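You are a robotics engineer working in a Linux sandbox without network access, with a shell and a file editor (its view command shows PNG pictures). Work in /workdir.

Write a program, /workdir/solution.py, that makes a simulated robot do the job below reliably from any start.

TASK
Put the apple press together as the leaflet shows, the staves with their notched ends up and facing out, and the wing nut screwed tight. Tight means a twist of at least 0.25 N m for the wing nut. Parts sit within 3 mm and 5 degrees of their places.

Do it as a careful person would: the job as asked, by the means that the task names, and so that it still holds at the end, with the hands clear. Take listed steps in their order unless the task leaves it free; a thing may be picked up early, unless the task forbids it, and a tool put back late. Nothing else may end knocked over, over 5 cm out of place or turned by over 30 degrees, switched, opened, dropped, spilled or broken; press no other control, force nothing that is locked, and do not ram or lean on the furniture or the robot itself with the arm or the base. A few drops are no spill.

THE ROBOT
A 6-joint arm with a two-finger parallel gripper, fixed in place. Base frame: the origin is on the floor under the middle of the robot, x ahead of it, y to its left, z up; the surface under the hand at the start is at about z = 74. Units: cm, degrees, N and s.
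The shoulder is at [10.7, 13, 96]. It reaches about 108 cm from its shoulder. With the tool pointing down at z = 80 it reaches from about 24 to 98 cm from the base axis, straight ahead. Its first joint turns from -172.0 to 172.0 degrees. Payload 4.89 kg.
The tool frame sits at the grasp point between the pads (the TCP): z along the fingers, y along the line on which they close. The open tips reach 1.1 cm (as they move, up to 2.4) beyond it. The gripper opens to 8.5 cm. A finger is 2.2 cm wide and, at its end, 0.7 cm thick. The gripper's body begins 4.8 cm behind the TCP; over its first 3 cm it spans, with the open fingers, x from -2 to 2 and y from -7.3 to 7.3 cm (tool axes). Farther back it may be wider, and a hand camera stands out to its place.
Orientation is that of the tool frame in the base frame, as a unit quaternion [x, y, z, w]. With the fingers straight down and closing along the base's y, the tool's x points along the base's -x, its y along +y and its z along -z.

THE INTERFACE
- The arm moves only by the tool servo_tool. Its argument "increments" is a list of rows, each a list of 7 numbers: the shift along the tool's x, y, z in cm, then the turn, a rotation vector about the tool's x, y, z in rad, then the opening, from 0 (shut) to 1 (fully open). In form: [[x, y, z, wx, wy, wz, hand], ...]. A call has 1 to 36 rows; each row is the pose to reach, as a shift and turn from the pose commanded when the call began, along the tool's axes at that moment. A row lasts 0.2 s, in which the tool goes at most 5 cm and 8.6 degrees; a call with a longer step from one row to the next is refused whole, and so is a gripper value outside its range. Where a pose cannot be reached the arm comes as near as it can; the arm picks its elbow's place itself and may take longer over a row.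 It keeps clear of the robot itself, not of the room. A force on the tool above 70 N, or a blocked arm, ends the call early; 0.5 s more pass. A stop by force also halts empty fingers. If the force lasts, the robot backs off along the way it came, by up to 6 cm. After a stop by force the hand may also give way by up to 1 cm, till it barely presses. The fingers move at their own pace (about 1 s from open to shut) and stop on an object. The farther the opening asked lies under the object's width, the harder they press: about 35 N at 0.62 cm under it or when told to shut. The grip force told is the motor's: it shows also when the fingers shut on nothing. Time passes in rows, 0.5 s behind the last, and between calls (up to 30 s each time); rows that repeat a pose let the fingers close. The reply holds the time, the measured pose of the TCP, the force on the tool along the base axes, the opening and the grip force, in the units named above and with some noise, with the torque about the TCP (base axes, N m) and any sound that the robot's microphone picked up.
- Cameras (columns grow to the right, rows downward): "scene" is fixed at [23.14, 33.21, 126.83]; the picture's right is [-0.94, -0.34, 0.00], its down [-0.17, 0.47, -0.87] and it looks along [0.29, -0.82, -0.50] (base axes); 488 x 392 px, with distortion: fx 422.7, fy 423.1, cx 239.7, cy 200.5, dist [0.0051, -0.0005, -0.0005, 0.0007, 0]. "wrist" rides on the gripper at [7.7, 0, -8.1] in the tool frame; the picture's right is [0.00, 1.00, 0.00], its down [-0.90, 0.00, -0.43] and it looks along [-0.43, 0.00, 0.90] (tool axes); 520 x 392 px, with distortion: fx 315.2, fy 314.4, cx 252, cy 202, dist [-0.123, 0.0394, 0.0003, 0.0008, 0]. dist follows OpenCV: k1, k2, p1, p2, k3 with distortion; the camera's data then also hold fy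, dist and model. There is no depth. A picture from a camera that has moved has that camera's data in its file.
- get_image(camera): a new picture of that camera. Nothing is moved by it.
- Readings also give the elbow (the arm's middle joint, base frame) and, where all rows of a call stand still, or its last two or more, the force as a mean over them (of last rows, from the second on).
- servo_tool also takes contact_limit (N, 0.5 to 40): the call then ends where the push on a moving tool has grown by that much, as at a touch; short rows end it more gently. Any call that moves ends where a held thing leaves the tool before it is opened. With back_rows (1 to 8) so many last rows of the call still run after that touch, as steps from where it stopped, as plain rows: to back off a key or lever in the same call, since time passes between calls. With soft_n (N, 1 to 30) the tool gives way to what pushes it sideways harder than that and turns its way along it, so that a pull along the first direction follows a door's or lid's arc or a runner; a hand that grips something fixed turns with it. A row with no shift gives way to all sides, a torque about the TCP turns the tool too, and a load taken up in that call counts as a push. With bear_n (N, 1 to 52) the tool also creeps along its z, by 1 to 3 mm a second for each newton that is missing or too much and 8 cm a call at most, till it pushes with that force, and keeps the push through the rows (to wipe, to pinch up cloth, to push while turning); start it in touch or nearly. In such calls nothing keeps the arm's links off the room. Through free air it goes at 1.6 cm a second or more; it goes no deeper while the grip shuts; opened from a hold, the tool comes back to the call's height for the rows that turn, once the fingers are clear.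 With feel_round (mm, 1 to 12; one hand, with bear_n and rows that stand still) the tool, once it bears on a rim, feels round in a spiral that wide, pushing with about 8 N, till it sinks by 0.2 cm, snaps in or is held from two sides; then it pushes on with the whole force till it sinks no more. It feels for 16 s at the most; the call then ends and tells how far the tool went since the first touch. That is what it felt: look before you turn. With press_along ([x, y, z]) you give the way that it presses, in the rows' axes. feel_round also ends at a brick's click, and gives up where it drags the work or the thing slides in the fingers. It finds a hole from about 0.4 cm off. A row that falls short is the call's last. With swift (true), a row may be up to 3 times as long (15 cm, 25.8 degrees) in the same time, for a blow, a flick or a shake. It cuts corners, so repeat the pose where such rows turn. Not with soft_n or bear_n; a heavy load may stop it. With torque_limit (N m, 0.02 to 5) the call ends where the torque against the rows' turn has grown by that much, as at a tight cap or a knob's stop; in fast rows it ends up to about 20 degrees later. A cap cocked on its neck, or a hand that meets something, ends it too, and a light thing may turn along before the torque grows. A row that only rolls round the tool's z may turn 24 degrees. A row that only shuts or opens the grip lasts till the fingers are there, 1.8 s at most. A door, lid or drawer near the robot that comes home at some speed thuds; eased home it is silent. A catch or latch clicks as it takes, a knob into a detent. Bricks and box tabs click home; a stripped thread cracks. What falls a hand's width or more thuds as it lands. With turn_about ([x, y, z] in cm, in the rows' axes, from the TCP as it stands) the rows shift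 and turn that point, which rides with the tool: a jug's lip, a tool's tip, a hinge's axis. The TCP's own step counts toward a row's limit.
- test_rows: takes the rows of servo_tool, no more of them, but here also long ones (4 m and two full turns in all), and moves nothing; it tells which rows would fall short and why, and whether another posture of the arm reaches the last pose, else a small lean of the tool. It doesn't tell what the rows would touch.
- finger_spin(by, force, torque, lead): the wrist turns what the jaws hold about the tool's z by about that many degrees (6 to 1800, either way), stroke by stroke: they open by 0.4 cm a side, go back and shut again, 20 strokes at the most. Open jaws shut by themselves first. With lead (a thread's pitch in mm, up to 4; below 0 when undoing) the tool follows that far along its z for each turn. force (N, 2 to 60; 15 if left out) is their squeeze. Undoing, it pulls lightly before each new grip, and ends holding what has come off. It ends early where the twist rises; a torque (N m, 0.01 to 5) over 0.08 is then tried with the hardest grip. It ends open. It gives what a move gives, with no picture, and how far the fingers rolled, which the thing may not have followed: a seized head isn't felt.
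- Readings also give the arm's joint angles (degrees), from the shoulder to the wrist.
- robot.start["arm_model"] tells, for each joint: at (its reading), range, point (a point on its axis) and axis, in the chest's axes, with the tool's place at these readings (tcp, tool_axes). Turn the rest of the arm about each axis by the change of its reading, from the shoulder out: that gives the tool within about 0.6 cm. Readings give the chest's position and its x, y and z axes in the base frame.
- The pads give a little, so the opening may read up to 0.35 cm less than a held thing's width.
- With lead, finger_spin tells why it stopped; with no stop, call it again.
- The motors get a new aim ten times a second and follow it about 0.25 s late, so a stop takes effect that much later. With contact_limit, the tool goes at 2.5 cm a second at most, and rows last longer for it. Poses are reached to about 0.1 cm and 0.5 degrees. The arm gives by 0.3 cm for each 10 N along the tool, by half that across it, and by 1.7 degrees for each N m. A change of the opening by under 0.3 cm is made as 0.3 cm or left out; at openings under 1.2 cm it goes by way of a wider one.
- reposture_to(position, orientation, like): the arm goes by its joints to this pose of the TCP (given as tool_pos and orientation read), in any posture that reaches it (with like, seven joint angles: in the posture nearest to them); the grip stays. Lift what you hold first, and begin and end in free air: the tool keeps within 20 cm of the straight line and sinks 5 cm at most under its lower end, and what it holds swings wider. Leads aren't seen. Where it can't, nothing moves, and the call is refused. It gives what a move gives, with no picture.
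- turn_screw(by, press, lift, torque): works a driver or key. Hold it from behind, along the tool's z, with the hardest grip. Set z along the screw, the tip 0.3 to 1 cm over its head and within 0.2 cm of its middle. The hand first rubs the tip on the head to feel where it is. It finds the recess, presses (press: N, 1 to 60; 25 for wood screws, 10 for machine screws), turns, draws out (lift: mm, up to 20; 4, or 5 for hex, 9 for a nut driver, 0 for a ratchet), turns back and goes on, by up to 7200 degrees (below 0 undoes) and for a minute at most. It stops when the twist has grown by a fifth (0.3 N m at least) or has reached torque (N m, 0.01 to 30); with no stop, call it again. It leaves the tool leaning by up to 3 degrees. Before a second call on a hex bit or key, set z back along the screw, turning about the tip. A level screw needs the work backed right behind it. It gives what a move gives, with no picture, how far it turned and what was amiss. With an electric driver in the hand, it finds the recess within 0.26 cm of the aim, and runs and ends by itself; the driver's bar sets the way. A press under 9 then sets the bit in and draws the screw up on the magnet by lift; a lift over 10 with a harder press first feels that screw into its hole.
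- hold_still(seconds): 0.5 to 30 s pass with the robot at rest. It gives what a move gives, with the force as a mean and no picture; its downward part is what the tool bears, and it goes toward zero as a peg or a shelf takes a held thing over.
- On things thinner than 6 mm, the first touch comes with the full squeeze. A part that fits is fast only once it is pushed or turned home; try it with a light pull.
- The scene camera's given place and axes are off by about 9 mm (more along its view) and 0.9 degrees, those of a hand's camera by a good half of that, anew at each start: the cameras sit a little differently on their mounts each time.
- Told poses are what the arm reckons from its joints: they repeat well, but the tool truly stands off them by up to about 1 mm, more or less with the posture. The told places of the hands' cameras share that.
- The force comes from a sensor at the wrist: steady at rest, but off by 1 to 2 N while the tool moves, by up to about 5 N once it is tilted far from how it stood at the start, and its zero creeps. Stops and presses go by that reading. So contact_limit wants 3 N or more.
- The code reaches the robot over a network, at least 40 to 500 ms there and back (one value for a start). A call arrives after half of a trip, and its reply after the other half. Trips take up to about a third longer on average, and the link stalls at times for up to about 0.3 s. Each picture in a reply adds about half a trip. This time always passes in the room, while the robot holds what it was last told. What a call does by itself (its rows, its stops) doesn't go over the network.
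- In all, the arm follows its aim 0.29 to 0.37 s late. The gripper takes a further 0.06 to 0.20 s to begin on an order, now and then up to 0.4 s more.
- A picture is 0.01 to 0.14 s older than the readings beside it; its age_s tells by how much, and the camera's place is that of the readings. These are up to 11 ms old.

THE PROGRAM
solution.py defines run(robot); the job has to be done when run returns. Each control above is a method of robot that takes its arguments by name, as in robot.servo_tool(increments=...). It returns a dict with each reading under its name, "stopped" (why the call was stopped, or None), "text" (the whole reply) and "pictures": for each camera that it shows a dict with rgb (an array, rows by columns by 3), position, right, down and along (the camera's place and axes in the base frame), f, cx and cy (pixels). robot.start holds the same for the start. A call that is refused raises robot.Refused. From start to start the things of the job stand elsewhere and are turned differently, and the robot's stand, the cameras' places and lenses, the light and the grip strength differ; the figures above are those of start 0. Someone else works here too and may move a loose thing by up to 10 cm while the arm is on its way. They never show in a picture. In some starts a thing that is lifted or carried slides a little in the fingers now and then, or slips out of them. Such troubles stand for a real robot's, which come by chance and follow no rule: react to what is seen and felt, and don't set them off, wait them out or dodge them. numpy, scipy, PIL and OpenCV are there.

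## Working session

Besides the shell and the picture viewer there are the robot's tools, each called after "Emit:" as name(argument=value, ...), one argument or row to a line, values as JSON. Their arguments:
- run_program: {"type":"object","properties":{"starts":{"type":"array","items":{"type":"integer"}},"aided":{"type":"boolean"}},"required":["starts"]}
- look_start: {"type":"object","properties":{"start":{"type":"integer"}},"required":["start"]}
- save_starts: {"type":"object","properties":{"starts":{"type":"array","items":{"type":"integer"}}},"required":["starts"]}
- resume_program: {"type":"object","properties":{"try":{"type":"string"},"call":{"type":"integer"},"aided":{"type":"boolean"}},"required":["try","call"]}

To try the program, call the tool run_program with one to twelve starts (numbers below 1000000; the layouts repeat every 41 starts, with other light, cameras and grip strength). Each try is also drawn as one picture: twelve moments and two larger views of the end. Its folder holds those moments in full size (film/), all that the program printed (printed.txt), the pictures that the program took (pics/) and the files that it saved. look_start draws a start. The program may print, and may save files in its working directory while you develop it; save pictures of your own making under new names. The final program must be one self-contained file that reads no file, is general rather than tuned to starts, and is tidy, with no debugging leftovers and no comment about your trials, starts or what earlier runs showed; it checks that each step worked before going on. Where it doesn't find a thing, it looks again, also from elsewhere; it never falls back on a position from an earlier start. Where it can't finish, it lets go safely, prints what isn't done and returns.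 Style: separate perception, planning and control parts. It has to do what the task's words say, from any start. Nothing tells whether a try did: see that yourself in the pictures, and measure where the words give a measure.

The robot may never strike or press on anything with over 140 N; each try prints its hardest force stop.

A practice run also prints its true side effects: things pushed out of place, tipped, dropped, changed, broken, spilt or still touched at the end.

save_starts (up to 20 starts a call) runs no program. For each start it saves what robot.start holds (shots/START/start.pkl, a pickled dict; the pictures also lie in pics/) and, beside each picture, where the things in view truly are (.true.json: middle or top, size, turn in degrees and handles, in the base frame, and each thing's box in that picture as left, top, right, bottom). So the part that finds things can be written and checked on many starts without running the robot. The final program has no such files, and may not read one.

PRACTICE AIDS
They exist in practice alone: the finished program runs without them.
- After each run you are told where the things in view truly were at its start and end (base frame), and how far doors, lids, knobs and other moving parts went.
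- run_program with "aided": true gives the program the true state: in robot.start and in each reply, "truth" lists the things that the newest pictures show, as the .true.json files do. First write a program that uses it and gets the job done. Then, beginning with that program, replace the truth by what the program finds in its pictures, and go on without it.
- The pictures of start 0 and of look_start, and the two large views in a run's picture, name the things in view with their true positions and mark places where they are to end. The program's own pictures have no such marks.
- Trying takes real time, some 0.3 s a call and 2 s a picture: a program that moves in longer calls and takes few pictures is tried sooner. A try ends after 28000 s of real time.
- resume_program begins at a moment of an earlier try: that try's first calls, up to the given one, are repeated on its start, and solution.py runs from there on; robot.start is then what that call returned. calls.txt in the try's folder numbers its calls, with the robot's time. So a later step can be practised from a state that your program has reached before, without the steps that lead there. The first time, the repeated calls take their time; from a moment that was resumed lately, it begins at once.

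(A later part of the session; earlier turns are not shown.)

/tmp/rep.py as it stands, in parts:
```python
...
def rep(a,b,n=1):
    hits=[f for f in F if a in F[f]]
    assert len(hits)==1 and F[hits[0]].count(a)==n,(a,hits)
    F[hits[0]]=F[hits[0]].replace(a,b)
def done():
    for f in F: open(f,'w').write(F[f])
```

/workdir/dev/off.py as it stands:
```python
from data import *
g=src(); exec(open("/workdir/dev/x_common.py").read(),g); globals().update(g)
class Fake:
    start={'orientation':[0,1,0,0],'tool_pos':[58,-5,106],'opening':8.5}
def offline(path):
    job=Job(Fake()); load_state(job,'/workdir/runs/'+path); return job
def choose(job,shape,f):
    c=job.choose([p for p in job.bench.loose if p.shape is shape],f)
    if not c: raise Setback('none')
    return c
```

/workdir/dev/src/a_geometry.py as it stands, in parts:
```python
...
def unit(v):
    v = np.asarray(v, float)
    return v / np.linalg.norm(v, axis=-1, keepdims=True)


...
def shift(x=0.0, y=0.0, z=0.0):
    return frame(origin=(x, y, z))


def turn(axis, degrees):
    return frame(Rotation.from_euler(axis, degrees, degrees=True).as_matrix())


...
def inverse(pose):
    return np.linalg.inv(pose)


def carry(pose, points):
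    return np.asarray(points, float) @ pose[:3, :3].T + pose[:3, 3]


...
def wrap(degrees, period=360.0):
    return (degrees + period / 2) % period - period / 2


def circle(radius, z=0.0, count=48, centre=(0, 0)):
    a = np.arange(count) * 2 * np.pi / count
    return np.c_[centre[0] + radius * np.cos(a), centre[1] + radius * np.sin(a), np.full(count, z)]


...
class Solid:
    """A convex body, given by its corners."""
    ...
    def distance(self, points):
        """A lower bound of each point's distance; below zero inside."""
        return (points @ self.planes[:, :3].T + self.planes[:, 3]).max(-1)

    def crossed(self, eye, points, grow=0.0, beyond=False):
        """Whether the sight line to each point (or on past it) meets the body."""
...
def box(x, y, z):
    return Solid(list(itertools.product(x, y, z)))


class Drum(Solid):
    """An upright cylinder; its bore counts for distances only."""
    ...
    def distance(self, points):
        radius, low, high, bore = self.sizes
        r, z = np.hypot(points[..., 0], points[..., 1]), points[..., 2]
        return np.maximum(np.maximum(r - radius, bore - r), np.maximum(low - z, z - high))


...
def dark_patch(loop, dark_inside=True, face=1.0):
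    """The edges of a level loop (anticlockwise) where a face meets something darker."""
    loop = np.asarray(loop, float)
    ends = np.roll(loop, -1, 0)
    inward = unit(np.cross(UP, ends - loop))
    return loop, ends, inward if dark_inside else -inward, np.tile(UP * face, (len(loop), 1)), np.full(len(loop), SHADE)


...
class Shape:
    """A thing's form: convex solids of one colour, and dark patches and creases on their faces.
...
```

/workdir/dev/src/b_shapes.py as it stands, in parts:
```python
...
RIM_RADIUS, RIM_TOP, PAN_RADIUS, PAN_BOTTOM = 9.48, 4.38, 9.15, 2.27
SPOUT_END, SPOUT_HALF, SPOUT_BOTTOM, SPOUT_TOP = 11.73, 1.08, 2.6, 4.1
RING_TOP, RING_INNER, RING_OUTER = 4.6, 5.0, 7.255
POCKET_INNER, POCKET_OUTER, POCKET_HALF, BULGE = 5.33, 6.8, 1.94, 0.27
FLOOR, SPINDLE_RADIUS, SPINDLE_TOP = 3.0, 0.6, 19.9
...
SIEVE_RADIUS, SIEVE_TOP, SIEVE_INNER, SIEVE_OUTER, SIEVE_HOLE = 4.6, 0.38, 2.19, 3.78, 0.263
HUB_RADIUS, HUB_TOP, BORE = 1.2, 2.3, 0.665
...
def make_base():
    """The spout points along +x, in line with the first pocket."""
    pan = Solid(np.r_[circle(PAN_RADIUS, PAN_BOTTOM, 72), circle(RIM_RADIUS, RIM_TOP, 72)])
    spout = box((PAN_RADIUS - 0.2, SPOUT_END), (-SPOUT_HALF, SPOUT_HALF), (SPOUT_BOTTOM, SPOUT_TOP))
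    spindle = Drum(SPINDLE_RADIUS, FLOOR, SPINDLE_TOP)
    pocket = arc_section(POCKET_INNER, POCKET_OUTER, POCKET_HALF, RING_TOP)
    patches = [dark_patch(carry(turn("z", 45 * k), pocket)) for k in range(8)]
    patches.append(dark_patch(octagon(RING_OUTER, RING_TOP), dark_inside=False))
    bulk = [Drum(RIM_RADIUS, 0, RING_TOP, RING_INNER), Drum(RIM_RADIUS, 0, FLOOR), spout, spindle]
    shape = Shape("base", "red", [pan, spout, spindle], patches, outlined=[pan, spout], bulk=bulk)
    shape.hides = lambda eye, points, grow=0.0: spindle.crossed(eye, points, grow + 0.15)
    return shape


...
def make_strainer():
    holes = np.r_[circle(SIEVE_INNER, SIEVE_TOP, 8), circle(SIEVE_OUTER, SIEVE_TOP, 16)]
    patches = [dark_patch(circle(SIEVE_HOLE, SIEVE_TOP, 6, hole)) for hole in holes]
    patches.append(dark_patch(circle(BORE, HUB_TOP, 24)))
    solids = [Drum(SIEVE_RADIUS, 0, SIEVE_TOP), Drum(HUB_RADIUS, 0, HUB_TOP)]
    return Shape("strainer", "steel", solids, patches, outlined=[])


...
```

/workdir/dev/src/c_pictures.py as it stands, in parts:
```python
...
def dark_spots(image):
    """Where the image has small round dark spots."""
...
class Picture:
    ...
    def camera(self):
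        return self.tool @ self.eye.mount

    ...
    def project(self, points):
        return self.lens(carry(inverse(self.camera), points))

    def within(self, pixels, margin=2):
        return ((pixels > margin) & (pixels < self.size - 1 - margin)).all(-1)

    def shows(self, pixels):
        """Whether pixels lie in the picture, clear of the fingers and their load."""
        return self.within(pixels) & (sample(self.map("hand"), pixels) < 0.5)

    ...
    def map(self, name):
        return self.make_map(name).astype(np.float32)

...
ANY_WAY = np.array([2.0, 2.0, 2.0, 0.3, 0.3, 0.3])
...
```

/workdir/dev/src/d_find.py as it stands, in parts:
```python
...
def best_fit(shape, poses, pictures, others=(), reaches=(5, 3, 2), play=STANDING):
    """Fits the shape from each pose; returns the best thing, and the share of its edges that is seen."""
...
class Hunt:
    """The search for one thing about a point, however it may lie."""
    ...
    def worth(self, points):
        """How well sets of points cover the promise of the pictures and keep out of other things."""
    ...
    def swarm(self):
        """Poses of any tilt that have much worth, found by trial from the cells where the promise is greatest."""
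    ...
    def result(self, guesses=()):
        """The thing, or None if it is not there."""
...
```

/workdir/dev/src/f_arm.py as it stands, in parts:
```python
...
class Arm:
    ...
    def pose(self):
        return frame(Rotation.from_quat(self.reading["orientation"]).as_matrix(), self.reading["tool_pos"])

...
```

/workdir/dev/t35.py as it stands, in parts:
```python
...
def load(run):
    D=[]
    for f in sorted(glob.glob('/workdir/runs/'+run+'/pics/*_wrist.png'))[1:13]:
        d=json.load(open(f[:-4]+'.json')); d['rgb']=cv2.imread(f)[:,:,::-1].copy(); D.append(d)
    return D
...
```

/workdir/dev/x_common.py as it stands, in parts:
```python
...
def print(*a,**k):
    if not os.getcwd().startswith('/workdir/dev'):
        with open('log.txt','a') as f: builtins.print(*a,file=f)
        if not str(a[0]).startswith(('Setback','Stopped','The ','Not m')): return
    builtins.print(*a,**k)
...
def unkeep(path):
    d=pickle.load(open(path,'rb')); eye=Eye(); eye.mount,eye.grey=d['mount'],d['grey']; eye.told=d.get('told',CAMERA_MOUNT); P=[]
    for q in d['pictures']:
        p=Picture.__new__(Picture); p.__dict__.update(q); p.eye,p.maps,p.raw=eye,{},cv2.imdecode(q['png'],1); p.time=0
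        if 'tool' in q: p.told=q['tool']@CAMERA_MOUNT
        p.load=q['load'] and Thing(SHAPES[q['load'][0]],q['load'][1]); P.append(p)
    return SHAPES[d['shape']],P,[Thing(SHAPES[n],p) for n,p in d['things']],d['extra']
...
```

```bash
cd /workdir/dev; sed -n 330,600p src/e_plan.py; sed -n 262,285p src/g_job.py
```

```text
        ends = np.minimum(min(room[0], 1) - 0.3 + 0.2 * way, min(room[-1], 1) - 0.3 + 0.2 * (way[-1] - way))
        if (room < np.minimum(margin, ends)).any():
            return False
    return True


def routes(start, goal, opening, things, held=None):
    """Yields free paths between two poses: the low and direct ones first."""
    def vias():
        for height in (0, *((83, 87) if held else ()), 92, 97, 102, 107, 112, 118):
            yield aloft(start, height), aloft(goal, height)
        for rise, height in itertools.product((5, 10), (102, 110, 118)):
            ends = [raised(pose, np.clip(height - pose[2, 3], 0, rise)) for pose in (start, goal)]
            yield ends[0], aloft(start, height), aloft(goal, height), ends[1]
        joints = joints_for(np.array([start, goal]))
        for height, lift, bend in itertools.product((0, 100, 108, 116), (-5, -25), (85, 105)):
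            tucked = [arm_at(np.array([[q[0], lift, bend, lift + bend + 10, 90, q[5]]]))[0][0] for q in joints]
            yield aloft(start, height), *tucked, aloft(goal, height)

    for margin in (3.0, 1.5):
        for via in vias():
            if any(pose is None for pose in via) or np.isnan(joints_for(np.array(via))).any():
                continue
            legs = [straight(start, via[0]), *map(sweep, via, via[1:]), straight(via[-1], goal)]
            if passable(np.concatenate([start[None], *legs]), opening, things, held, margin):
                yield np.concatenate([leg[(len(leg) - 1) % 2::2] for leg in legs])


def view_of(point, distance, heading, dip):
    """The tool's pose at which the camera looks at a point, toward a heading and so far below level."""
    return shift(*point) @ turn("z", heading + 90) @ turn("x", 90 + dip) @ shift(z=-distance) @ inverse(CAMERA_MOUNT)


def bearing(points):
    return np.degrees(np.arctan2(points[..., 1] - SHOULDER[1], points[..., 0] - SHOULDER[0]))


def survey_views(middle):
    """Views from high above anything on the table, on arcs about the robot either side of a bearing."""
    arcs = [(33, 124, 72, side) for side in (-22, 9, 40)]
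    arcs += [(radius, 122, 66, side) for radius, side in ((56, 38), (68, 24), (56, 10), (68, -4), (56, -18), (68, -30))]
    views = []
    for radius, height, dip, side in arcs:
        heading = max(middle + side, -90)
        views.append(view_of(carry(flat(*SHOULDER[:2], heading, 0), (radius, 0, height)), 0, heading, dip))
    return views


def views_near(point, distance, heading, dip, things, held):
    """Views of a point that are in easy reach and well clear of things, those most like the one asked for first."""
    options = list(itertools.product((0, 6, 12, 20), (0, -25, 25, -50, 50, -80, 80, 180), (0, -12, 12, -24)))
    poses = np.array([view_of(point, distance + far, heading + side, dip + up) for far, side, up in options])
    joints, rooms = loaded_clearances(poses, WIDEST, things, held)
    cost = np.where(rooms.min(0) > 3.5, np.abs(options) @ [0.08, 0.02, 0.05] + 3 * strain(joints), np.inf)
    return poses[np.argsort(cost)[:np.isfinite(cost).sum()]]


Move = namedtuple("Move", "grasp hold target entry final cost")
EASY = 6.0


def turned(move, spin):
    """The same move of the hand for a part that is turned by the inverse of a spin about its own axis."""
    return move._replace(hold=spin @ move.hold, target=move.target @ inverse(spin))


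def levelling(part):
    """The turn about its axis that levels the wings of a nut on its side, which rests at any small roll."""
    if part.shape is not NUT or abs(part.pose[2, 2]) > 0.5:
        return np.eye(4)
    return turn("z", wrap(np.degrees(np.arctan2(-part.pose[2, 0], part.pose[2, 1])), 180))


def cut_off(part, things):
    """Whether the things leave no easy way to take a part."""
    every = np.ones(len(HANDLING[part.shape].grasps), bool)
    return grasp_costs(part.shape, part.pose @ levelling(part), things, (), True, 2.5, every).min() > EASY


def peril(points, table):
    """The cost of handling a part at these points, so near to the table's edge."""
    return (np.clip(table.distance(points) + 29, 0, None) / 5.5) ** 2


def carries(start, goal, opening, things, held, table):
    """Yields free paths for a load; one that hangs near the table's edge is drawn inward before it is raised."""
    ways = np.concatenate([np.zeros((1, 3)), *(circle(radius, count=16) for radius in (6, 12, 18, 24))])
    here, there = carry(start, held.middle), carry(goal, held.middle)
    ways = ways[np.linalg.norm(ways, axis=1) <= np.linalg.norm((there - here)[:2])]
    length = np.linalg.norm(ways, axis=1) + np.linalg.norm((here + ways - there)[:, :2], axis=1)
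    cost = peril(here + ways, table) + length / 8
    for way, rise in itertools.product(ways[np.argsort(cost)[:min((cost < cost[0] - 2).sum(), 16)]], (1, 5)):
        top = raised(start, rise)
        leg = np.concatenate([straight(start, top, 3), straight(top, shift(*way) @ top, 3)])
        there_and_back = np.concatenate([start[None], leg, leg[::-1], start[None]])
        if passable(there_and_back, opening, things, held, 3.0):
            for path in itertools.islice(routes(leg[-1], goal, opening, things, held), 2):
                yield np.concatenate([leg, path])
            break
    yield from routes(start, goal, opening, things, held)


def spots_for(shape, things, table, source, press):
    """Yields places with free table round them, each with its cost, the cheapest first.

    Good ones are in easy reach, well off the edge, and near to both a source and the press.
    """
    points = grid(np.arange(-20, 100, 3.0), np.arange(-90, 90, 3.0), [TABLE + 1]).reshape(-1, 3)
    points = points[(table.distance(points) < -shape.radius - 3) & (bearing(points) > -95)]
    low, high = room_at(points, things), room_at(points + 8 * UP, things)
    cost = ((np.linalg.norm((points - SHOULDER)[:, :2], axis=1) - 62) / 13) ** 2 + peril(points, table)
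    cost += np.clip(14 - np.minimum(low + 4, high), 0, None) ** 2 / 20
    cost += np.linalg.norm(points - source, axis=1) / 15 + np.linalg.norm(points - press, axis=1) / 25
    cost[np.minimum(low, high) < shape.radius + 2] = np.inf
    least = cost.min(initial=np.inf)
    while np.isfinite(cost.min(initial=np.inf)):
        spot = points[cost.argmin()]
        yield spot, cost.min() - least
        cost[np.linalg.norm(points - spot, axis=1) < 9] = np.inf


def overhead(shape, place):
    """How far above its place a part hangs clear of the press."""
    return max(HANDLING[shape].entry, TABLE + FLOOR + STAVE_HEIGHT - place[2, 3]) + 1.5


class Planner:
    """Plans the moves of parts of one shape toward their places."""

    def __init__(self, shape, places, things, table, shunned):
        self.shape, self.places, self.things, self.table, self.shunned = shape, places, things, table, shunned
        self.handling = HANDLING[shape]
        self.every = np.ones(len(self.handling.grasps), bool)

    def costs(self, pose, part, taking, rise, usable):
        others = [thing for thing in self.things if thing is not part]
        return grasp_costs(self.shape, pose, others, self.shunned, taking, rise, usable)

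    def mounting(self, part):
        return [self.costs(place, part, False, overhead(self.shape, place), self.handling.final)
                for place in self.places]

    def cheapest(self, taking, targets, leaving, onward, final):
        """The move with the least cost of taking, leaving and going on from there."""
        total = taking.min(1) + np.min(leaving, 2) + np.reshape(onward, (-1, 1))
        target, k = np.unravel_index(total.argmin(), total.shape)
        start, end = self.handling.turns[taking[k].argmin()], self.handling.turns[leaving[target][k].argmin()]
        grasp, entry = self.handling.grasps[k], self.handling.entry if final else 0.5
        return Move(grasp, start @ grasp.pose, targets[target] @ end @ inverse(start), entry, final, total.min())

    def direct(self, part):
        """The best way to take a part straight to one of the places."""
        taking = self.costs(part.pose, part, True, 2.5, self.handling.final)
        return self.cheapest(taking, self.places, self.mounting(part), 0, True)

    def stops(self, spots, tilts, part, usable, finishing):
        """Poses of rest on some spots, the cost of each grasp there, and that of going on from each."""
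        span = 360 if tilts else 360 / len(self.handling.turns)
        poses = [flat(*spot[:2], heading, 0) @ resting(self.shape, tilt)
                 for spot, _ in spots for heading in np.arange(0, span, 20) for tilt in tilts or [np.eye(4)]]
        there = [self.costs(pose, part, True, 2.5, usable) for pose in poses]
        onward = np.minimum((np.min(there, 2) + finishing).min(1), 3 * EASY)
        return poses, there, onward + EASY / 2 + np.repeat([cost for _, cost in spots], len(poses) // len(spots))

    def detour(self, taking, part=None):
        """The best way, if there is one, to a free spot on the table from which the part can be taken anew.

        The part is stood upright, or failing that laid down so that it can be stood up or mounted next.
        """
        others = [thing for thing in self.things if thing is not part]
        press = self.places[0][:3, 3]
        source = part.middle if part else press
        spots = list(itertools.islice(spots_for(self.shape, others, self.table, source, press), 12))
        if not spots or np.isinf(taking.min()):
            return []
        mounting, moves = np.min(self.mounting(part), (0, 2)), []
        usable = np.isfinite(taking.min(1)) | self.handling.final
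        for first in range(0, len(spots), 3):
            moves.append(self.cheapest(taking, *self.stops(spots[first:first + 3], (), part, usable, mounting), False))
            if moves[-1].cost < 3 * EASY:
                break
        if self.handling.tilts and all(np.isinf(move.cost) for move in moves):
            _, there, onward = self.stops(spots[:1], (), part, self.every, mounting)
            finishing = np.minimum(mounting, (np.min(there, 2) + onward[:, None]).min(0))
            lying = self.stops(spots[:2], self.handling.tilts, part, self.every, finishing)
            moves.append(self.cheapest(taking, *lying, False))
        return sorted([move for move in moves if np.isfinite(move.cost)], key=lambda move: move.cost)[:1]

    def fetch(self, parts):
        """The part that is best taken next, and its move."""
        options = [(part, self.direct(part)) for part in parts]
        for part, move in sorted(options, key=lambda option: option[1].cost):
            if min(option[1].cost for option in options) > EASY + (len(options) > len(parts)) * 2 * EASY:
                options += [(part, move) for move in self.shift_aside(part)]
        return min(options, key=lambda option: option[1].cost)

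    def shift_aside(self, part):
        """The move, if there is one, that takes a part to a free spot."""
        roll = levelling(part)
        moves = self.detour(self.costs(part.pose @ roll, part, True, 2.5, self.every), part)
        return [turned(move, roll) for move in moves]

    def set_aside(self, move):
        """The move, if there is one, that puts the part in the hand down on the table."""
        taking = np.array([[0 if grasp is move.grasp else np.inf] for grasp in self.handling.grasps])
        return [other._replace(hold=move.hold, target=other.target @ other.hold @ inverse(move.hold))
                for other in self.detour(taking)]

    def swing_back(self, part):
        """The grasp and the tool's path, if there are any, that turn a mounted part about the spindle to its place."""
        place = self.places[0] @ like_turn(self.shape, self.places[0], part.pose)
        costs = sum(self.costs(pose, part, True, 0, self.every) for pose in (part.pose, place))
        k, spin = np.unravel_index(costs.argmin(), costs.shape)
        grasp, poses = self.handling.grasps[k], np.r_[part.pose[None], straight(part.pose, place, 1.0)]
        return [(grasp, poses @ self.handling.turns[spin] @ grasp.pose)] if np.isfinite(costs.min()) else []


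def ways_out(part, things, table):
    """The shifts that a hemmed-in part has room for, on the table and in reach; first those that free it most."""
    cloud, every, found = shape_cloud(part.shape), np.ones(len(HANDLING[part.shape].grasps), bool), []
    for way in np.r_[circle(5, count=24), circle(10, count=24)]:
        poses = np.array([shift(*share * way) @ part.pose for share in np.linspace(0, 1, 9)])
        room = cloud.distance(poses, things)
        before, after = np.linalg.norm((poses[[0, -1], :3, 3] - SHOULDER)[:, :2], axis=1)
        safe = after < max(before, 88) and table.distance(part.middle + way) < -10
        if safe and room.min() > min(room[0] - 0.25, 0.5):
            cost = grasp_costs(part.shape, poses[-1] @ levelling(part), things, (), True, 2.5, every).min()
            found.append((min(cost, 2 * EASY) - room[-1] - room.min() + peril(part.middle + way, table), way))
    return [way for _, way in sorted(found, key=lambda pair: pair[0])]


def pushes(part, things, table):
    """Yields the tool's poses before and after a push that slides a part out with the shut fingertips."""
    leans = [(0, 0), *itertools.product((15, 30, 45), range(0, 360, 30))]
    tools = np.concatenate([turn("z", toward) @ turn("x", 180 + lean) @ spins(30) for lean, toward in leans])
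    tools = tools @ shift(z=-tip_reach(0))
    sag = -(tools[:, 2] @ np.c_[make_hand(0).corners, np.ones(len(make_hand(0).corners))].T).min(1)
    skin = carry(part.pose, shape_cloud(part.shape).points).reshape(-1, 3) - part.middle
    for way in ways_out(part, things, table):
        ahead = unit(way)
        behind = -(skin @ ahead)[np.abs(skin @ np.cross(UP, ahead)) < 1.5].min() + 1.7
        starts = shift(*part.middle[:2] - behind * ahead[:2], max(part.middle[2] - 0.8, TABLE + 0.3)) @ tools
        starts[:, 2, 3] += sag
        starts = starts[starts[:, :3, 2] @ ahead > -0.2]
        cost, stroke = 1 + starts[:, 2, 2], way + ahead
        for share, back in [*itertools.product((0, 1), (0, 2, 4.5, STAND_OFF)), (0.25, 0), (0.5, 0), (0.75, 0)]:
            poses = shift(*share * stroke) @ starts @ shift(z=-back)
            joints, room, under = clearances(poses, 0, things, [part] * (share == 0))
            cost = cost + strain(joints) + np.clip(1 - room / 2, 0, 1) ** 2
            free = (room > 0.2) & (under > 0.15)
            starts, cost = starts[free], cost[free]
        if len(starts):
            yield starts[cost.argmin()], shift(*stroke) @ starts[cost.argmin()]


def like_turn(shape, pose, other):
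    """The turn that leaves a shape looking the same and brings its pose nearest to another."""
    turns = HANDLING[shape].turns
    turns = spins(1) if len(turns) > 2 else turns
    return turns[(pose @ turns * other)[:, :3, :3].sum((1, 2)).argmax()]


def adapted(move, part, planned):
    """The move for a part whose pose is now better known, with the hand as near as may be to the planned pose."""
    return turned(move, like_turn(part.shape, part.pose, planned @ inverse(move.hold)))

    def nudge(self, parts):
        """Slides one of the parts, none of which can be gripped where it lies, to where it has more room."""
        arm, bench = self.arm, self.bench
        arm.set_jaws(0)
        for part in parts:
            for start, end in itertools.islice(pushes(part, bench.obstacles(part), bench.table), 4):
                if bench.travel(start @ shift(z=-STAND_OFF)):
                    log("NOTE nudge", part.shape.name, part.middle, (end - start)[:3, 3], start[:3, 2])  #D
                    bench.loose.remove(part)
                    if not arm.feel_toward(start, 0.5, 5):
                        arm.feel_toward(end, 0.5, 5)
                    say(arm, "pushed %s" % off(end, arm.pose))  #D
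                    arm.glide(between(arm.aim, start, 0.05) @ shift(z=-STAND_OFF))
                    return bench.review(part.middle + (end - start)[:3, 3])
        raise Setback(f"found no way to move the {parts[0].shape.name}", parts[0].middle)

    @staticmethod
    def height_over(shape, move):
        return overhead(shape, move.target) if move.final else 2.0

    def approach(self, part, move):
        """Brings the open hand round a part, looking twice on the way; returns the move as it is then."""
        arm, planned, pictures = self.arm, part.pose @ move.hold, []
```

```bash
cd /workdir/dev; sed -n 95,243p src/a_geometry.py; cat data.py | head -30
```

```text
    return np.c_[centre[0] + radius * np.cos(a), centre[1] + radius * np.sin(a), np.full(count, z)]


def grid(*axes):
    return np.stack(np.meshgrid(*axes, indexing="ij"), -1)


def spread(starts, ends, spacing):
    """Points along line segments, and the index of the segment of each."""
    counts = np.maximum(1, np.round(np.linalg.norm(ends - starts, axis=1) / spacing)).astype(int)
    index = np.repeat(np.arange(len(starts)), counts)
    share = (np.arange(len(index)) - np.repeat(np.cumsum(counts) - counts, counts) + 0.5) / counts[index]
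    return starts[index] + (ends - starts)[index] * share[:, None], index


class Solid:
    """A convex body, given by its corners."""

    def __init__(self, points):
        points = np.asarray(points, float)
        hull = ConvexHull(points)
        self.corners = points[hull.vertices]
        self.planes = np.unique(hull.equations.round(6), axis=0)
        face, side = np.nonzero(hull.neighbors > np.arange(len(hull.neighbors))[:, None])
        normals = np.stack([hull.equations[face, :3], hull.equations[hull.neighbors[face, side], :3]], 1)
        real = (normals[:, 0] * normals[:, 1]).sum(1) < 0.9999
        self.normals = normals[real]
        self.starts = points[hull.simplices[face, (side + 1) % 3]][real]
        self.ends = points[hull.simplices[face, (side + 2) % 3]][real]

    def distance(self, points):
        """A lower bound of each point's distance; below zero inside."""
        return (points @ self.planes[:, :3].T + self.planes[:, 3]).max(-1)

    def crossed(self, eye, points, grow=0.0, beyond=False):
        """Whether the sight line to each point (or on past it) meets the body."""
        offset = self.planes[:, :3] @ eye + self.planes[:, 3] - grow
        slope = (points - eye) @ self.planes[:, :3].T
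        where = -offset / np.where(np.abs(slope) < 1e-9, 1e-9, slope)
        enter = np.where(slope < 0, where, 0).max(1)
        leave = np.where(slope >= 0, where, np.inf if beyond else 1).min(1, initial=1e9)
        return enter < np.minimum(leave, 1e9 if beyond else 1)

    def skin(self, spacing):
        """Points all over the surface."""
        points = [self.corners, spread(self.starts, self.ends, 0.7 * spacing)[0]]
        low, high = self.corners.min(0), self.corners.max(0)
        inner = grid(*(np.linspace(a, b, int((b - a) / spacing) + 2) for a, b in zip(low, high))).reshape(-1, 3)
        depth = inner @ self.planes[:, :3].T + self.planes[:, 3]
        near = (depth.max(1) < 1e-6) & (depth.max(1) > -0.7 * spacing)
        return np.concatenate(points + [(inner - depth.max(1)[:, None] * self.planes[depth.argmax(1), :3])[near]])

    def outline(self, eye):
        """The edges of the silhouette, with the outward direction at each."""
        facing = np.einsum("ijk,ik->ij", self.normals, eye - self.starts) > 0
        rim = facing[:, 0] != facing[:, 1]
        return self.starts[rim], self.ends[rim], self.normals[rim].sum(1)


def box(x, y, z):
    return Solid(list(itertools.product(x, y, z)))


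class Drum(Solid):
    """An upright cylinder; its bore counts for distances only."""

    def __init__(self, radius, low, high, bore=-np.inf):
        count = 48 if radius > 3 else 24
        super().__init__(np.r_[circle(radius, low, count), circle(radius, high, count)])
        self.sizes = radius, low, high, bore

    def distance(self, points):
        radius, low, high, bore = self.sizes
        r, z = np.hypot(points[..., 0], points[..., 1]), points[..., 2]
        return np.maximum(np.maximum(r - radius, bore - r), np.maximum(low - z, z - high))


OUTLINE, SHADE, CREASE = range(3)


def dark_patch(loop, dark_inside=True, face=1.0):
    """The edges of a level loop (anticlockwise) where a face meets something darker."""
    loop = np.asarray(loop, float)
    ends = np.roll(loop, -1, 0)
    inward = unit(np.cross(UP, ends - loop))
    return loop, ends, inward if dark_inside else -inward, np.tile(UP * face, (len(loop), 1)), np.full(len(loop), SHADE)


def crease(start, end, face):
    """An edge between two faces, either of which may be the darker."""
    return [start], [end], [np.cross(face, np.subtract(end, start))], [face], [CREASE]


class Shape:
    """A thing's form: convex solids of one colour, and dark patches and creases on their faces.

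    Where given, only the solids of outlined show as edges, and those of bulk take up its room.
    """

    def __init__(self, name, colour, solids, patches=(), outlined=None, bulk=None):
        self.name, self.colour, self.solids = name, colour, solids
        self.outlined = solids if outlined is None else outlined
        self.bulk = bulk or solids
        self.patches = [np.concatenate(column) for column in zip(*patches)]
        self.corners = np.concatenate([solid.corners for solid in self.bulk])
        self.middle = (self.corners.min(0) + self.corners.max(0)) / 2
        self.radius = np.linalg.norm(self.corners - self.middle, axis=1).max()

    def distance(self, points):
        return np.min([solid.distance(points) for solid in self.bulk], 0)

    def hides(self, eye, points, grow=0.0):
        hidden = np.zeros(len(points), bool)
        for solid in self.solids:
            hidden |= solid.crossed(eye, points, grow)
        return hidden

    def edges(self, eye, spacing):
        """Points on the edges seen from eye: place, whole edge, outward way, and kind."""
        found = []
        for solid in self.outlined:
            starts, ends, outward = solid.outline(eye)
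            points, index = spread(starts, ends, spacing)
            free = np.ones(len(points), bool)
            for other in self.solids:
                if other is not solid:
                    free &= ~other.crossed(eye, points + 0.06 * unit(outward[index]), beyond=True)
            index = index[free]
            found.append((points[free], (ends - starts)[index], outward[index], np.full(len(index), OUTLINE)))
        if self.patches:
            starts, ends, dark, face, kind = self.patches
            points, index = spread(starts, ends, spacing)
            free = (unit(eye - points) * face[index]).sum(1) > 0.25
            free &= ~self.hides(eye, points + 0.03 * face[index], -0.01)
            index = index[free]
            found.append((points[free], (ends - starts)[index], dark[index], kind[index]))
        return [np.concatenate(column) for column in zip(*found)]


class Thing:
    """A shape at a pose; one that lies askew keeps the pictures that fix its pose, and its play in a fit."""

    def __init__(self, shape, pose):
        self.shape, self.pose, self.askew, self.play = shape, pose, [], None

    @property
    def middle(self):
        return carry(self.pose, self.shape.middle)

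import sys,glob,pickle,json,numpy as np,cv2
sys.path.insert(0,'/workdir/dev')
from show import pics,sheet,crop
def src(*names):
    g={}
    for f in sorted(glob.glob('/workdir/dev/src/*.py')):
        if not names or f.split('/')[-1][0] in names: exec(compile(open(f).read(),f,'exec'),g)
    return g
def truth(start):
    T={}
    for o in json.load(open(f'/workdir/shots/{start%41}/pics/000_scene.true.json'))['things']: T.setdefault(o['name'],[]).append(o)
    return T
def survey(start):
    run=glob.glob(f'/workdir/runs/01[0-2]_start{start}')[-1]
    S=pickle.load(open(run+'/shots.pkl','rb')); P=pics(run)[1:]
    T=truth(start)
    for t,r in S:
        for o in r['truth']:
            if o['name'] not in T: T[o['name']]=[o]
    return [p for p,(t,r) in zip(P,S) if t=='survey'],[p for p,(t,r) in zip(P,S) if t=='calib'],T
STARTS=[3,5,12,14,15,21,24,28,32,33,37,39]
```

```bash
cd /workdir/dev; cat > t48.py <<'E'
from off import *
tiles=[]
for f in sorted(glob.glob('/workdir/runs/066_start36/hunt_*.pkl'))[:30]+sorted(glob.glob('/workdir/runs/066_start12/hunt_*.pkl'))[:30]:
    shape,P,things,pt=unkeep(f); base=things[0]
    for p in P:
        eye=carry(inverse(base.pose),p.camera[:3,3]); dip=np.degrees(np.arctan2(eye[2],np.hypot(*eye[:2]))); az=np.degrees(np.arctan2(eye[1],eye[0]))
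        near=carry(base.pose,np.r_[unit(eye[:2])*8,1]); px=p.project(near[None])[0]
        if dip<47 and np.linalg.norm(eye)<60 and p.shows(px[None])[0] and p.within(px[None],50)[0]: tiles.append((dip,az,p,base,px))
tiles.sort(key=lambda t:t[0]); out=[];used=[]
for dip,az,p,base,px in tiles:
    if any(abs(wrap(az-u))<18 for u in used): continue
    used.append(az); k=3
    im=cv2.resize(cv2.getRectSubPix(p.raw[:,:,::-1].copy(),(160,90),(float(px[0]),float(px[1]))),None,fx=k,fy=k,interpolation=cv2.INTER_CUBIC)
    for a in range(0,360,15):
        q=(p.project(carry(base.pose,circle(9.5,0,24)[a//15][None]))[0]-px+[79.5,44.5]+.5)*k
        if abs(wrap(a-az))<70: cv2.circle(im,tuple(int(v) for v in q),2,(0,255,0),-1); cv2.putText(im,str(a),(int(q[0])-8,int(q[1])+14),0,.35,(255,0,0),1)
    cv2.putText(im,'%d %d'%(dip,az),(3,12),0,.45,(0,0,0),1); out.append(im)
out=out[:9]; out+=[out[0]*0]*(9-len(out))
cv2.imwrite('/workdir/v/feet.png',np.vstack([np.hstack(out[i:i+3]) for i in(0,3,6)]))
E
python3 t48.py
```

```text
(no output)
```

View /workdir/v/feet.png

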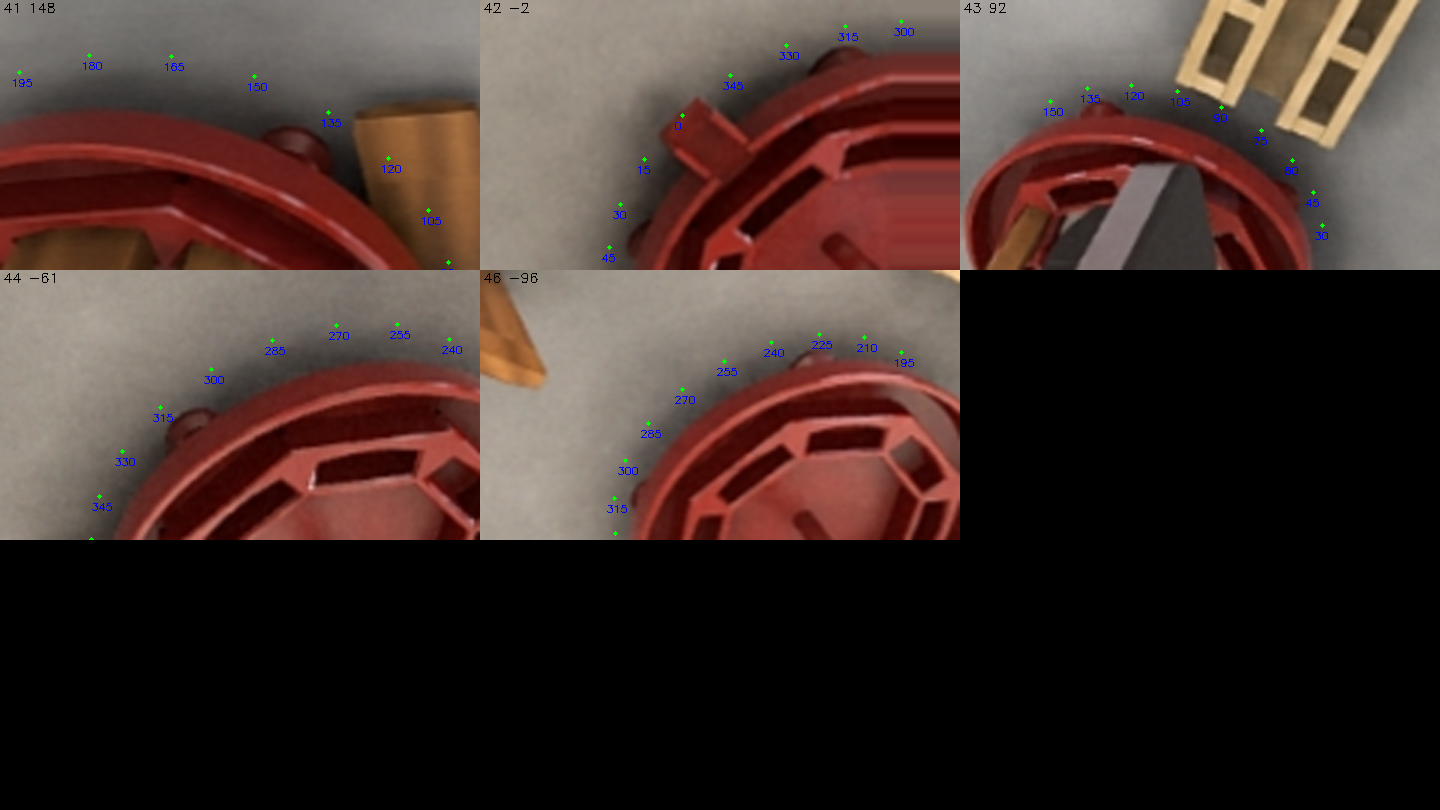

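```bash
cd /workdir/dev; cp -r src src_v7
sed -i "s#glob.glob('/workdir/dev/src/\*.py')#glob.glob('/workdir/dev/'+__import__('os').environ.get('SRC','src')+'/*.py')#" data.py
cat > t49.py <<'E'
# hunt regression: t49.py OUT [part of parts]
from off import *
import sys,os
log=g['log']=lambda *a,**k:None
fs=sorted(glob.glob('/workdir/runs/0[3-9]*/hunt_*.pkl'),key=lambda f:(f.split('/')[3],int(f.split('_')[-1][:-4])))
keepers=[];prev=None;run=0
for f in fs:
    d,t=f.split('/')[3],int(f.split('_')[-2])
    run=run+1 if prev and prev[0]==d and t-prev[1]<48 else 0
    if run<3 or run%9==0 and run<30: keepers.append(f)
    prev=d,t
k,n=(int(sys.argv[2]),int(sys.argv[3])) if len(sys.argv)>2 else (0,1)
out={}; t0=time.time()
for f in keepers[k::n]:
    shape,P,things,pt=unkeep(f); st=sorted(glob.glob(os.path.dirname(f)+'/state_*.pkl'))
    clutter=offline(st[0][len('/workdir/runs/'):]).bench.clutter if st else []
    t=Hunt(shape,P,things,pt,clutter).result()
    out[f]=(shape.name,t and t.pose,t and t.note,t and t.middle,len(P))
    pickle.dump(out,open('/tmp/%s_%d.pkl'%(sys.argv[1],k),'wb'))
print(len(out),len(keepers),time.time()-t0)
E
(SRC=src_v7 OMP_NUM_THREADS=1 OPENBLAS_NUM_THREADS=1 nohup python3 t49.py old > /tmp/old.log 2>&1 &) ; cat /tmp/rep.py; sleep 60; python3 -c "
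import pickle;print(len(pickle.load(open('/tmp/old_0.pkl','rb'))))"; cat /tmp/old.log
```

```text
import glob
F={f:open(f).read() for f in glob.glob('/workdir/dev/src/*.py')}
def rep(a,b,n=1):
    hits=[f for f in F if a in F[f]]
    assert len(hits)==1 and F[hits[0]].count(a)==n,(a,hits)
    F[hits[0]]=F[hits[0]].replace(a,b)
def done():
    for f in F: open(f,'w').write(F[f])
5
```

```bash
cd /workdir/dev; python3 - <<'E'
exec(open('/tmp/rep.py').read())
rep('''SPOUT_END, SPOUT_HALF, SPOUT_BOTTOM, SPOUT_TOP = 11.73, 1.08, 2.6, 4.1
''','''SPOUT_END, SPOUT_HALF, SPOUT_BOTTOM, SPOUT_TOP = 11.73, 1.08, 2.6, 4.1
FOOT_OUT, FOOT_HALF = 7.2, 1.2
''')
rep('''    bulk = [Drum(RIM_RADIUS, 0, RING_TOP, RING_INNER), Drum(RIM_RADIUS, 0, FLOOR), spout, spindle]
    shape = Shape("base", "red", [pan, spout, spindle], patches, outlined=[pan, spout], bulk=bulk)
    shape.hides = lambda eye, points, grow=0.0: spindle.crossed(eye, points, grow + 0.15)
    return shape
''','''    foot = box((FOOT_OUT - FOOT_HALF, FOOT_OUT + FOOT_HALF), (-FOOT_HALF, FOOT_HALF), (0, FLOOR))
    bulk = [Drum(RIM_RADIUS, PAN_BOTTOM, RING_TOP, RING_INNER), Drum(RIM_RADIUS, PAN_BOTTOM, FLOOR), spout, spindle]
    bulk += [Solid(carry(turn("z", angle), foot.corners)) for angle in range(45, 360, 90)]

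    def hides(eye, points, grow=0.0):
        """The pan is open: it hides only what lies under it or beyond it."""
        beyond = (pan.distance(points) > 0.3) & pan.crossed(eye, points, grow)
        return beyond | spindle.crossed(eye, points, grow + 0.15)

    shape = Shape("base", "red", [pan, spout, spindle], patches, outlined=[pan, spout], bulk=bulk)
    shape.hides = hides
    return shape
''')
rep('''    patches = [dark_patch(circle(SIEVE_HOLE, SIEVE_TOP, 6, hole)) for hole in holes]
    patches.append(dark_patch(circle(BORE, HUB_TOP, 24)))
''','''    patches = [dark_patch(circle(SIEVE_HOLE, z, 6, hole), face=face)
               for hole in holes for z, face in ((SIEVE_TOP, 1), (0, -1))]
    patches += [dark_patch(circle(BORE, HUB_TOP, 24)), dark_patch(circle(BORE, 0, 24), face=-1)]
''')
done()
E
cat > t50.py <<'E'
from off import *
import sys
for n in sys.argv[1:]:
    f=glob.glob('/workdir/runs/'+n)[0]; shape,P,things,pt=unkeep(f); st=sorted(glob.glob(os.path.dirname(f)+'/state_*.pkl'))
    clutter=offline(st[0][len('/workdir/runs/'):]).bench.clutter
    t0=time.time(); h=Hunt(shape,P,things,pt,clutter); t=h.result(); print(n,len(P),t and (t.middle,t.pose[2,:3],t.note),'%.1fs'%(time.time()-t0))
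    if not t or 'v' in os.environ:
        for q in h.swarm(): print('  swarm',carry(q,shape.middle),q[2,:3],h.worth(carry(q,h.skin)).round(2))
        rows=[np.hstack([p.raw[:,:,::-1],cv2.cvtColor(np.uint8((h.maps[p].clip(-1,1)+1)*127),cv2.COLOR_GRAY2BGR)]) for p in P[:4]]; rows+=[rows[0]*0]*(4-len(rows))
        cv2.imwrite('/workdir/v/f2b.png',cv2.resize(np.vstack([np.hstack(rows[:2]),np.hstack(rows[2:4])]),None,fx=.7,fy=.7,interpolation=cv2.INTER_AREA))
E
python3 t50.py 066_start36/hunt_0672_15.pkl 066_start36/hunt_0701_16.pkl 066_start12/hunt_0142_2.pkl 066_start12/hunt_0114_1.pkl
```

```text
  hunt stave 0.88 [ 43.73 -51.72  74.7 ] down [-1.  0. -0.]  0.76 0.36 0.07
066_start36/hunt_0672_15.pkl 4 (array([ 43.73, -51.72,  74.7 ]), array([-1.,  0., -0.]), '0.76 0.36 0.07') 6.1s
  hunt stave 0.90 [ 43.73 -51.74  74.7 ] down [-1.  0. -0.]  0.77 0.43 0.07
066_start36/hunt_0701_16.pkl 8 (array([ 43.73, -51.74,  74.7 ]), array([-1.,  0., -0.]), '0.77 0.43 0.07') 12.3s
066_start12/hunt_0142_2.pkl 4 None 4.2s
  swarm [ 67.66 -47.55  76.63] [ 0.51  0.53 -0.68] 0.9
  swarm [ 68.25 -48.58  78.14] [0.46 0.57 0.68] 0.86
  swarm [ 67.95 -48.78  77.49] [ 0.32 -0.5   0.8 ] 0.86
  swarm [ 67.68 -47.36  76.77] [-0.63 -0.41 -0.66] 0.86
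  swarm [ 68.17 -48.74  77.71] [-0.54 -0.28  0.79] 0.85
066_start12/hunt_0114_1.pkl 4 None 4.0s
  swarm [ 67.5  -47.42  76.39] [ 0.39  0.53 -0.75] 0.85
  swarm [ 66.95 -47.21  76.35] [-0.71  0.02 -0.7 ] 0.83
  swarm [ 68.25 -48.46  77.94] [0.47 0.49 0.74] 0.83
  swarm [ 68.19 -48.6   77.38] [-0.48 -0.21  0.85] 0.82
  swarm [ 67.77 -48.59  77.16] [ 0.24 -0.43  0.87] 0.81
```

```bash
cd /workdir/runs; grep -l "strainer slipped" */log.txt */printed.txt 2>/dev/null | cut -d/ -f1 | sort -u | while read d; do f=$d/log.txt; [ -f $f ] || f=$d/printed.txt; echo "$d: $(grep -c 'SABOTAGE strainer' $f) $(grep -c 'strainer slipped' $f) | $(grep 'hunt strainer' $f | head -2 | cut -c1-90 | tr '\n' ' ')"; done; echo; for d in 05[3489]*; do grep -h "slipped" $d/printed.txt; done | sort | uniq -c; echo; for d in 0[345]*; do f=$d/log.txt; [ -f $f ] || f=$d/printed.txt; grep -q SABOTAGE $f || grep -h "slipped" $f; done | sort | uniq -c;  ls -d 0[345]* | wc -l
```

```text
024_start5: 0 1 |   hunt strainer 1.00 [ 38.4  -80.66  75.1 ] lean 0 
025_start16: 0 1 |   hunt strainer 0.99 [66.65 42.24 75.06] lean 0 
026_start21: 1 1 |   hunt strainer 1.08 [ 88.45 -13.91  75.15] down [ 0. -0.  1.]  1.03 
026_start22: 1 1 |   hunt strainer 1.08 [87.2  34.7  75.15] down [ 0. -0.  1.]  1.03 
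026_start24: 1 1 |   hunt strainer 1.07 [66.89 53.37 75.15] down [-0. -0.  1.]  1.02   hunt strainer 1.07 [65.49 53.25 75.15] down [-0. -0.  1.]  1.02 
026_start25: 1 1 |   hunt strainer 1.07 [52.19 68.71 75.15] down [0. 0. 1.]  1.02 
026_start26: 1 1 |   hunt strainer 0.46 [110.67  19.38  78.05] down [ 0.65  0.76 -0.04] free 0.46 
030_start27: 0 1 |   hunt strainer 1.25 [ 84.69 -29.88  75.15] down [-0.  0.  1.]  1.00 0.83 0.11 
030_start29: 0 1 |   hunt strainer 1.24 [ 46.59 -64.12  75.15] down [-0.  0.  1.]  1.00 0.81 0.11 
047_start84: 0 1 |   hunt strainer 1.23 [58.04 36.31 75.15] down [ 0. -0.  1.]  1.00 0.75 0.11 
054_start150000: 0 1 | 
054_start9001: 0 1 | 
059_start205017: 0 1 | 
062_start3: 2 2 |   hunt strainer 1.20 [ 55.91 -51.67  75.15] down [0. 0. 1.]  0.96 0.79 0.11   hunt strainer 1.24 [ 57.11 -51.6   75.15] down [-0.  0.  1.]  0.99 0.84 0.11 
062_start9: 1 1 |   hunt strainer 1.17 [81.63 20.7  75.15] down [0. 0. 1.]  0.93 0.79 0.11 
066_start12: 1 1 |   hunt strainer 0.54 [101.49 -15.34  85.45] down [ 0.21  0.92 -0.33] free 0.44 0.56 0.44   hunt strainer 0.62 [ 67.89 -50.33  75.15] down [0. 0. 1.]  0.45 0.44 -0.12 
066_start19: 1 1 |   hunt strainer 1.24 [ 61.54 -47.76  75.15] down [ 0. -0.  1.]  1.00 0.80 0.11 
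066_start2: 1 1 |   hunt strainer 1.20 [ 74.06 -16.06  75.15] down [-0. -0.  1.]  0.97 0.73 0.11 
066_start36: 1 1 |   hunt strainer 1.23 [ 30.94 -80.63  75.15] down [-0.  0.  1.]  0.99 0.83 0.11 

      3 Setback: the follower slipped out of the fingers
     11 Setback: the stave slipped out of the fingers
      3 Setback: the strainer slipped out of the fingers
      3 Setback: the wing nut slipped out of the fingers

      3 Setback: the block slipped out of the fingers
      6 Setback: the collar slipped out of the fingers
      3 Setback: the follower slipped out of the fingers
      4 Setback: the hoop slipped out of the fingers
     32 Setback: the stave slipped out of the fingers
      6 Setback: the strainer slipped out of the fingers
     13 Setback: the wing nut slipped out of the fingers
117
```

```bash
cd /workdir/dev; cmp ../solution.py final_3.py && echo "solution = final_3"; pgrep -af t49; python3 -c "
import pickle;print(len(pickle.load(open('/tmp/old_0.pkl','rb'))))"; cat /tmp/old.log; diff -rq src src_v7; ls ../runs/026_start26/hunt_*
```

```text
solution = final_3
36
Files src/b_shapes.py and src_v7/b_shapes.py differ
../runs/026_start26/hunt_0122_2.pkl
../runs/026_start26/hunt_0153_3.pkl
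../runs/026_start26/hunt_0176_4.pkl
../runs/026_start26/hunt_0206_5.pkl
../runs/026_start26/hunt_0239_6.pkl
../runs/026_start26/hunt_0273_7.pkl
../runs/026_start26/hunt_0295_8.pkl
../runs/026_start26/hunt_0307_9.pkl
../runs/026_start26/hunt_0326_10.pkl
../runs/026_start26/hunt_0345_11.pkl
```

```bash
cd /workdir/dev; cat > t51.py <<'E'
from off import *
import sys
holes=np.r_[circle(SIEVE_INNER,SIEVE_TOP/2,8),circle(SIEVE_OUTER,SIEVE_TOP/2,16)]
for n in sys.argv[1:]:
    f=glob.glob('/workdir/runs/'+n)[0]; shape,P,things,pt=unkeep(f)
    h=Hunt(shape,P,things,pt)
    ims=[]
    for p in P:
        spots=dark_spots(cv2.GaussianBlur(p.map('rgb')[...,1],(0,0),.7))
        away=cv2.distanceTransform(np.uint8(spots<.5),cv2.DIST_L2,3)
        ims.append(np.hstack([p.raw[:,:,::-1],cv2.cvtColor(np.uint8(spots*255),cv2.COLOR_GRAY2BGR)]))
        h.maps[p]=np.float32(h.maps[p]-(h.maps[p].clip(0))*np.minimum(away/6,.8))
    h.skin=np.r_[holes,circle(1,2.3,2)]
    t0=time.time(); S=h.swarm(); print(n,time.time()-t0)
    for q in S:
        out=[]
        for flip in (np.eye(4),shift(z=.19)@turn('x',180)@shift(z=-.19)):
            s,share=best_fit(shape,[q@flip],P,things,(6,4,3,2),ANY_WAY); out.append('%s %s %.2f'%(s.middle,s.pose[2,:3],share))
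        print('  swarm',carry(q,[0,0,.19]),q[2,:3],h.worth(carry(q,h.skin)).round(2),out)
    ims+=[ims[0]*0]*4
    cv2.imwrite('/workdir/v/f2b.png',cv2.resize(np.vstack([np.hstack(ims[:2]),np.hstack(ims[2:4])]),None,fx=.8,fy=.8,interpolation=cv2.INTER_AREA))
E
python3 t51.py 066_start12/hunt_0142_2.pkl 066_start12/hunt_0114_1.pkl 026_start26/hunt_0122_2.pkl
```

```text
066_start12/hunt_0142_2.pkl 0.29428529739379883
  swarm [ 68.37 -47.69  76.35] [-0.04  0.01 -1.  ] 0.98 ['[ 68.34 -47.68  75.21] [-0.    0.01 -1.  ] 0.98', '[ 68.35 -47.68  77.13] [-0. -0.  1.] 0.88']
  swarm [ 68.33 -47.7   76.39] [-0.01 -0.01 -1.  ] 0.97 ['[ 68.34 -47.67  75.22] [-0.01 -0.   -1.  ] 0.98', '[ 68.35 -47.68  77.14] [-0.  0.  1.] 0.88']
  swarm [ 68.36 -47.69  76.35] [-0.    0.04 -1.  ] 0.97 ['[ 68.34 -47.67  75.22] [ 0.01  0.   -1.  ] 0.98', '[ 68.35 -47.68  77.14] [ 0. -0.  1.] 0.88']
  swarm [ 68.34 -47.68  76.36] [-0.03  0.01  1.  ] 0.97 ['[ 68.35 -47.68  77.13] [-0. -0.  1.] 0.88', '[ 68.34 -47.68  75.21] [-0.  0. -1.] 0.98']
  swarm [ 68.37 -47.66  76.32] [0.01 0.02 1.  ] 0.97 ['[ 68.35 -47.68  77.13] [0. 0. 1.] 0.88', '[ 68.34 -47.68  75.21] [ 0.   -0.01 -1.  ] 0.98']
066_start12/hunt_0114_1.pkl 0.27010631561279297
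  swarm [ 68.33 -47.65  76.38] [ 0.01 -0.01  1.  ] 0.97 ['[ 68.34 -47.67  77.11] [0. 0. 1.] 0.88', '[ 68.34 -47.66  75.18] [ 0. -0. -1.] 0.99']
  swarm [ 68.34 -47.71  76.31] [-0.02 -0.02 -1.  ] 0.96 ['[ 68.34 -47.66  75.18] [-0.  0. -1.] 0.99', '[ 68.34 -47.67  77.11] [-0. -0.  1.] 0.88']
  swarm [ 68.29 -47.68  76.3 ] [-0.01  0.01 -1.  ] 0.96 ['[ 68.33 -47.66  75.18] [-0. -0. -1.] 0.99', '[ 68.34 -47.66  77.11] [-0.  0.  1.] 0.88']
  swarm [ 68.27 -47.71  76.33] [ 0.01 -0.02 -1.  ] 0.96 ['[ 68.33 -47.66  75.18] [-0. -0. -1.] 0.99', '[ 68.34 -47.66  77.11] [-0.  0.  1.] 0.88']
  swarm [ 68.3  -47.7   76.32] [-0.02  0.01 -1.  ] 0.96 ['[ 68.33 -47.66  75.18] [ 0.  0. -1.] 0.99', '[ 68.34 -47.66  77.11] [ 0. -0.  1.] 0.88']
026_start26/hunt_0122_2.pkl 0.2983272075653076
  swarm [ 66.48 -40.12  77.35] [-0.02  0.03 -1.  ] 0.9 ['[ 66.44 -40.12  76.21] [ 0. -0. -1.] 1.00', '[ 66.44 -40.12  78.13] [0. 0. 1.] 1.00']
  swarm [ 66.48 -40.08  77.35] [ 0.01 -0.   -1.  ] 0.9 ['[ 66.43 -40.12  76.21] [-0. -0. -1.] 1.00', '[ 66.44 -40.12  78.13] [-0.  0.  1.] 1.00']
  swarm [ 66.48 -40.15  77.4 ] [ 0.01 -0.07  1.  ] 0.89 ['[ 66.44 -40.12  78.13] [0. 0. 1.] 1.00', '[ 66.43 -40.12  76.21] [ 0. -0. -1.] 0.99']
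  swarm [ 66.46 -40.08  77.36] [-0.05  0.01  1.  ] 0.89 ['[ 66.44 -40.12  78.13] [-0. -0.  1.] 1.00', '[ 66.44 -40.12  76.21] [-0.  0. -1.] 0.99']
  swarm [ 66.52 -40.08  77.41] [0.   0.04 1.  ] 0.89 ['[ 66.44 -40.12  78.13] [-0. -0.  1.] 1.00', '[ 66.44 -40.12  76.21] [-0.  0. -1.] 1.00']
```

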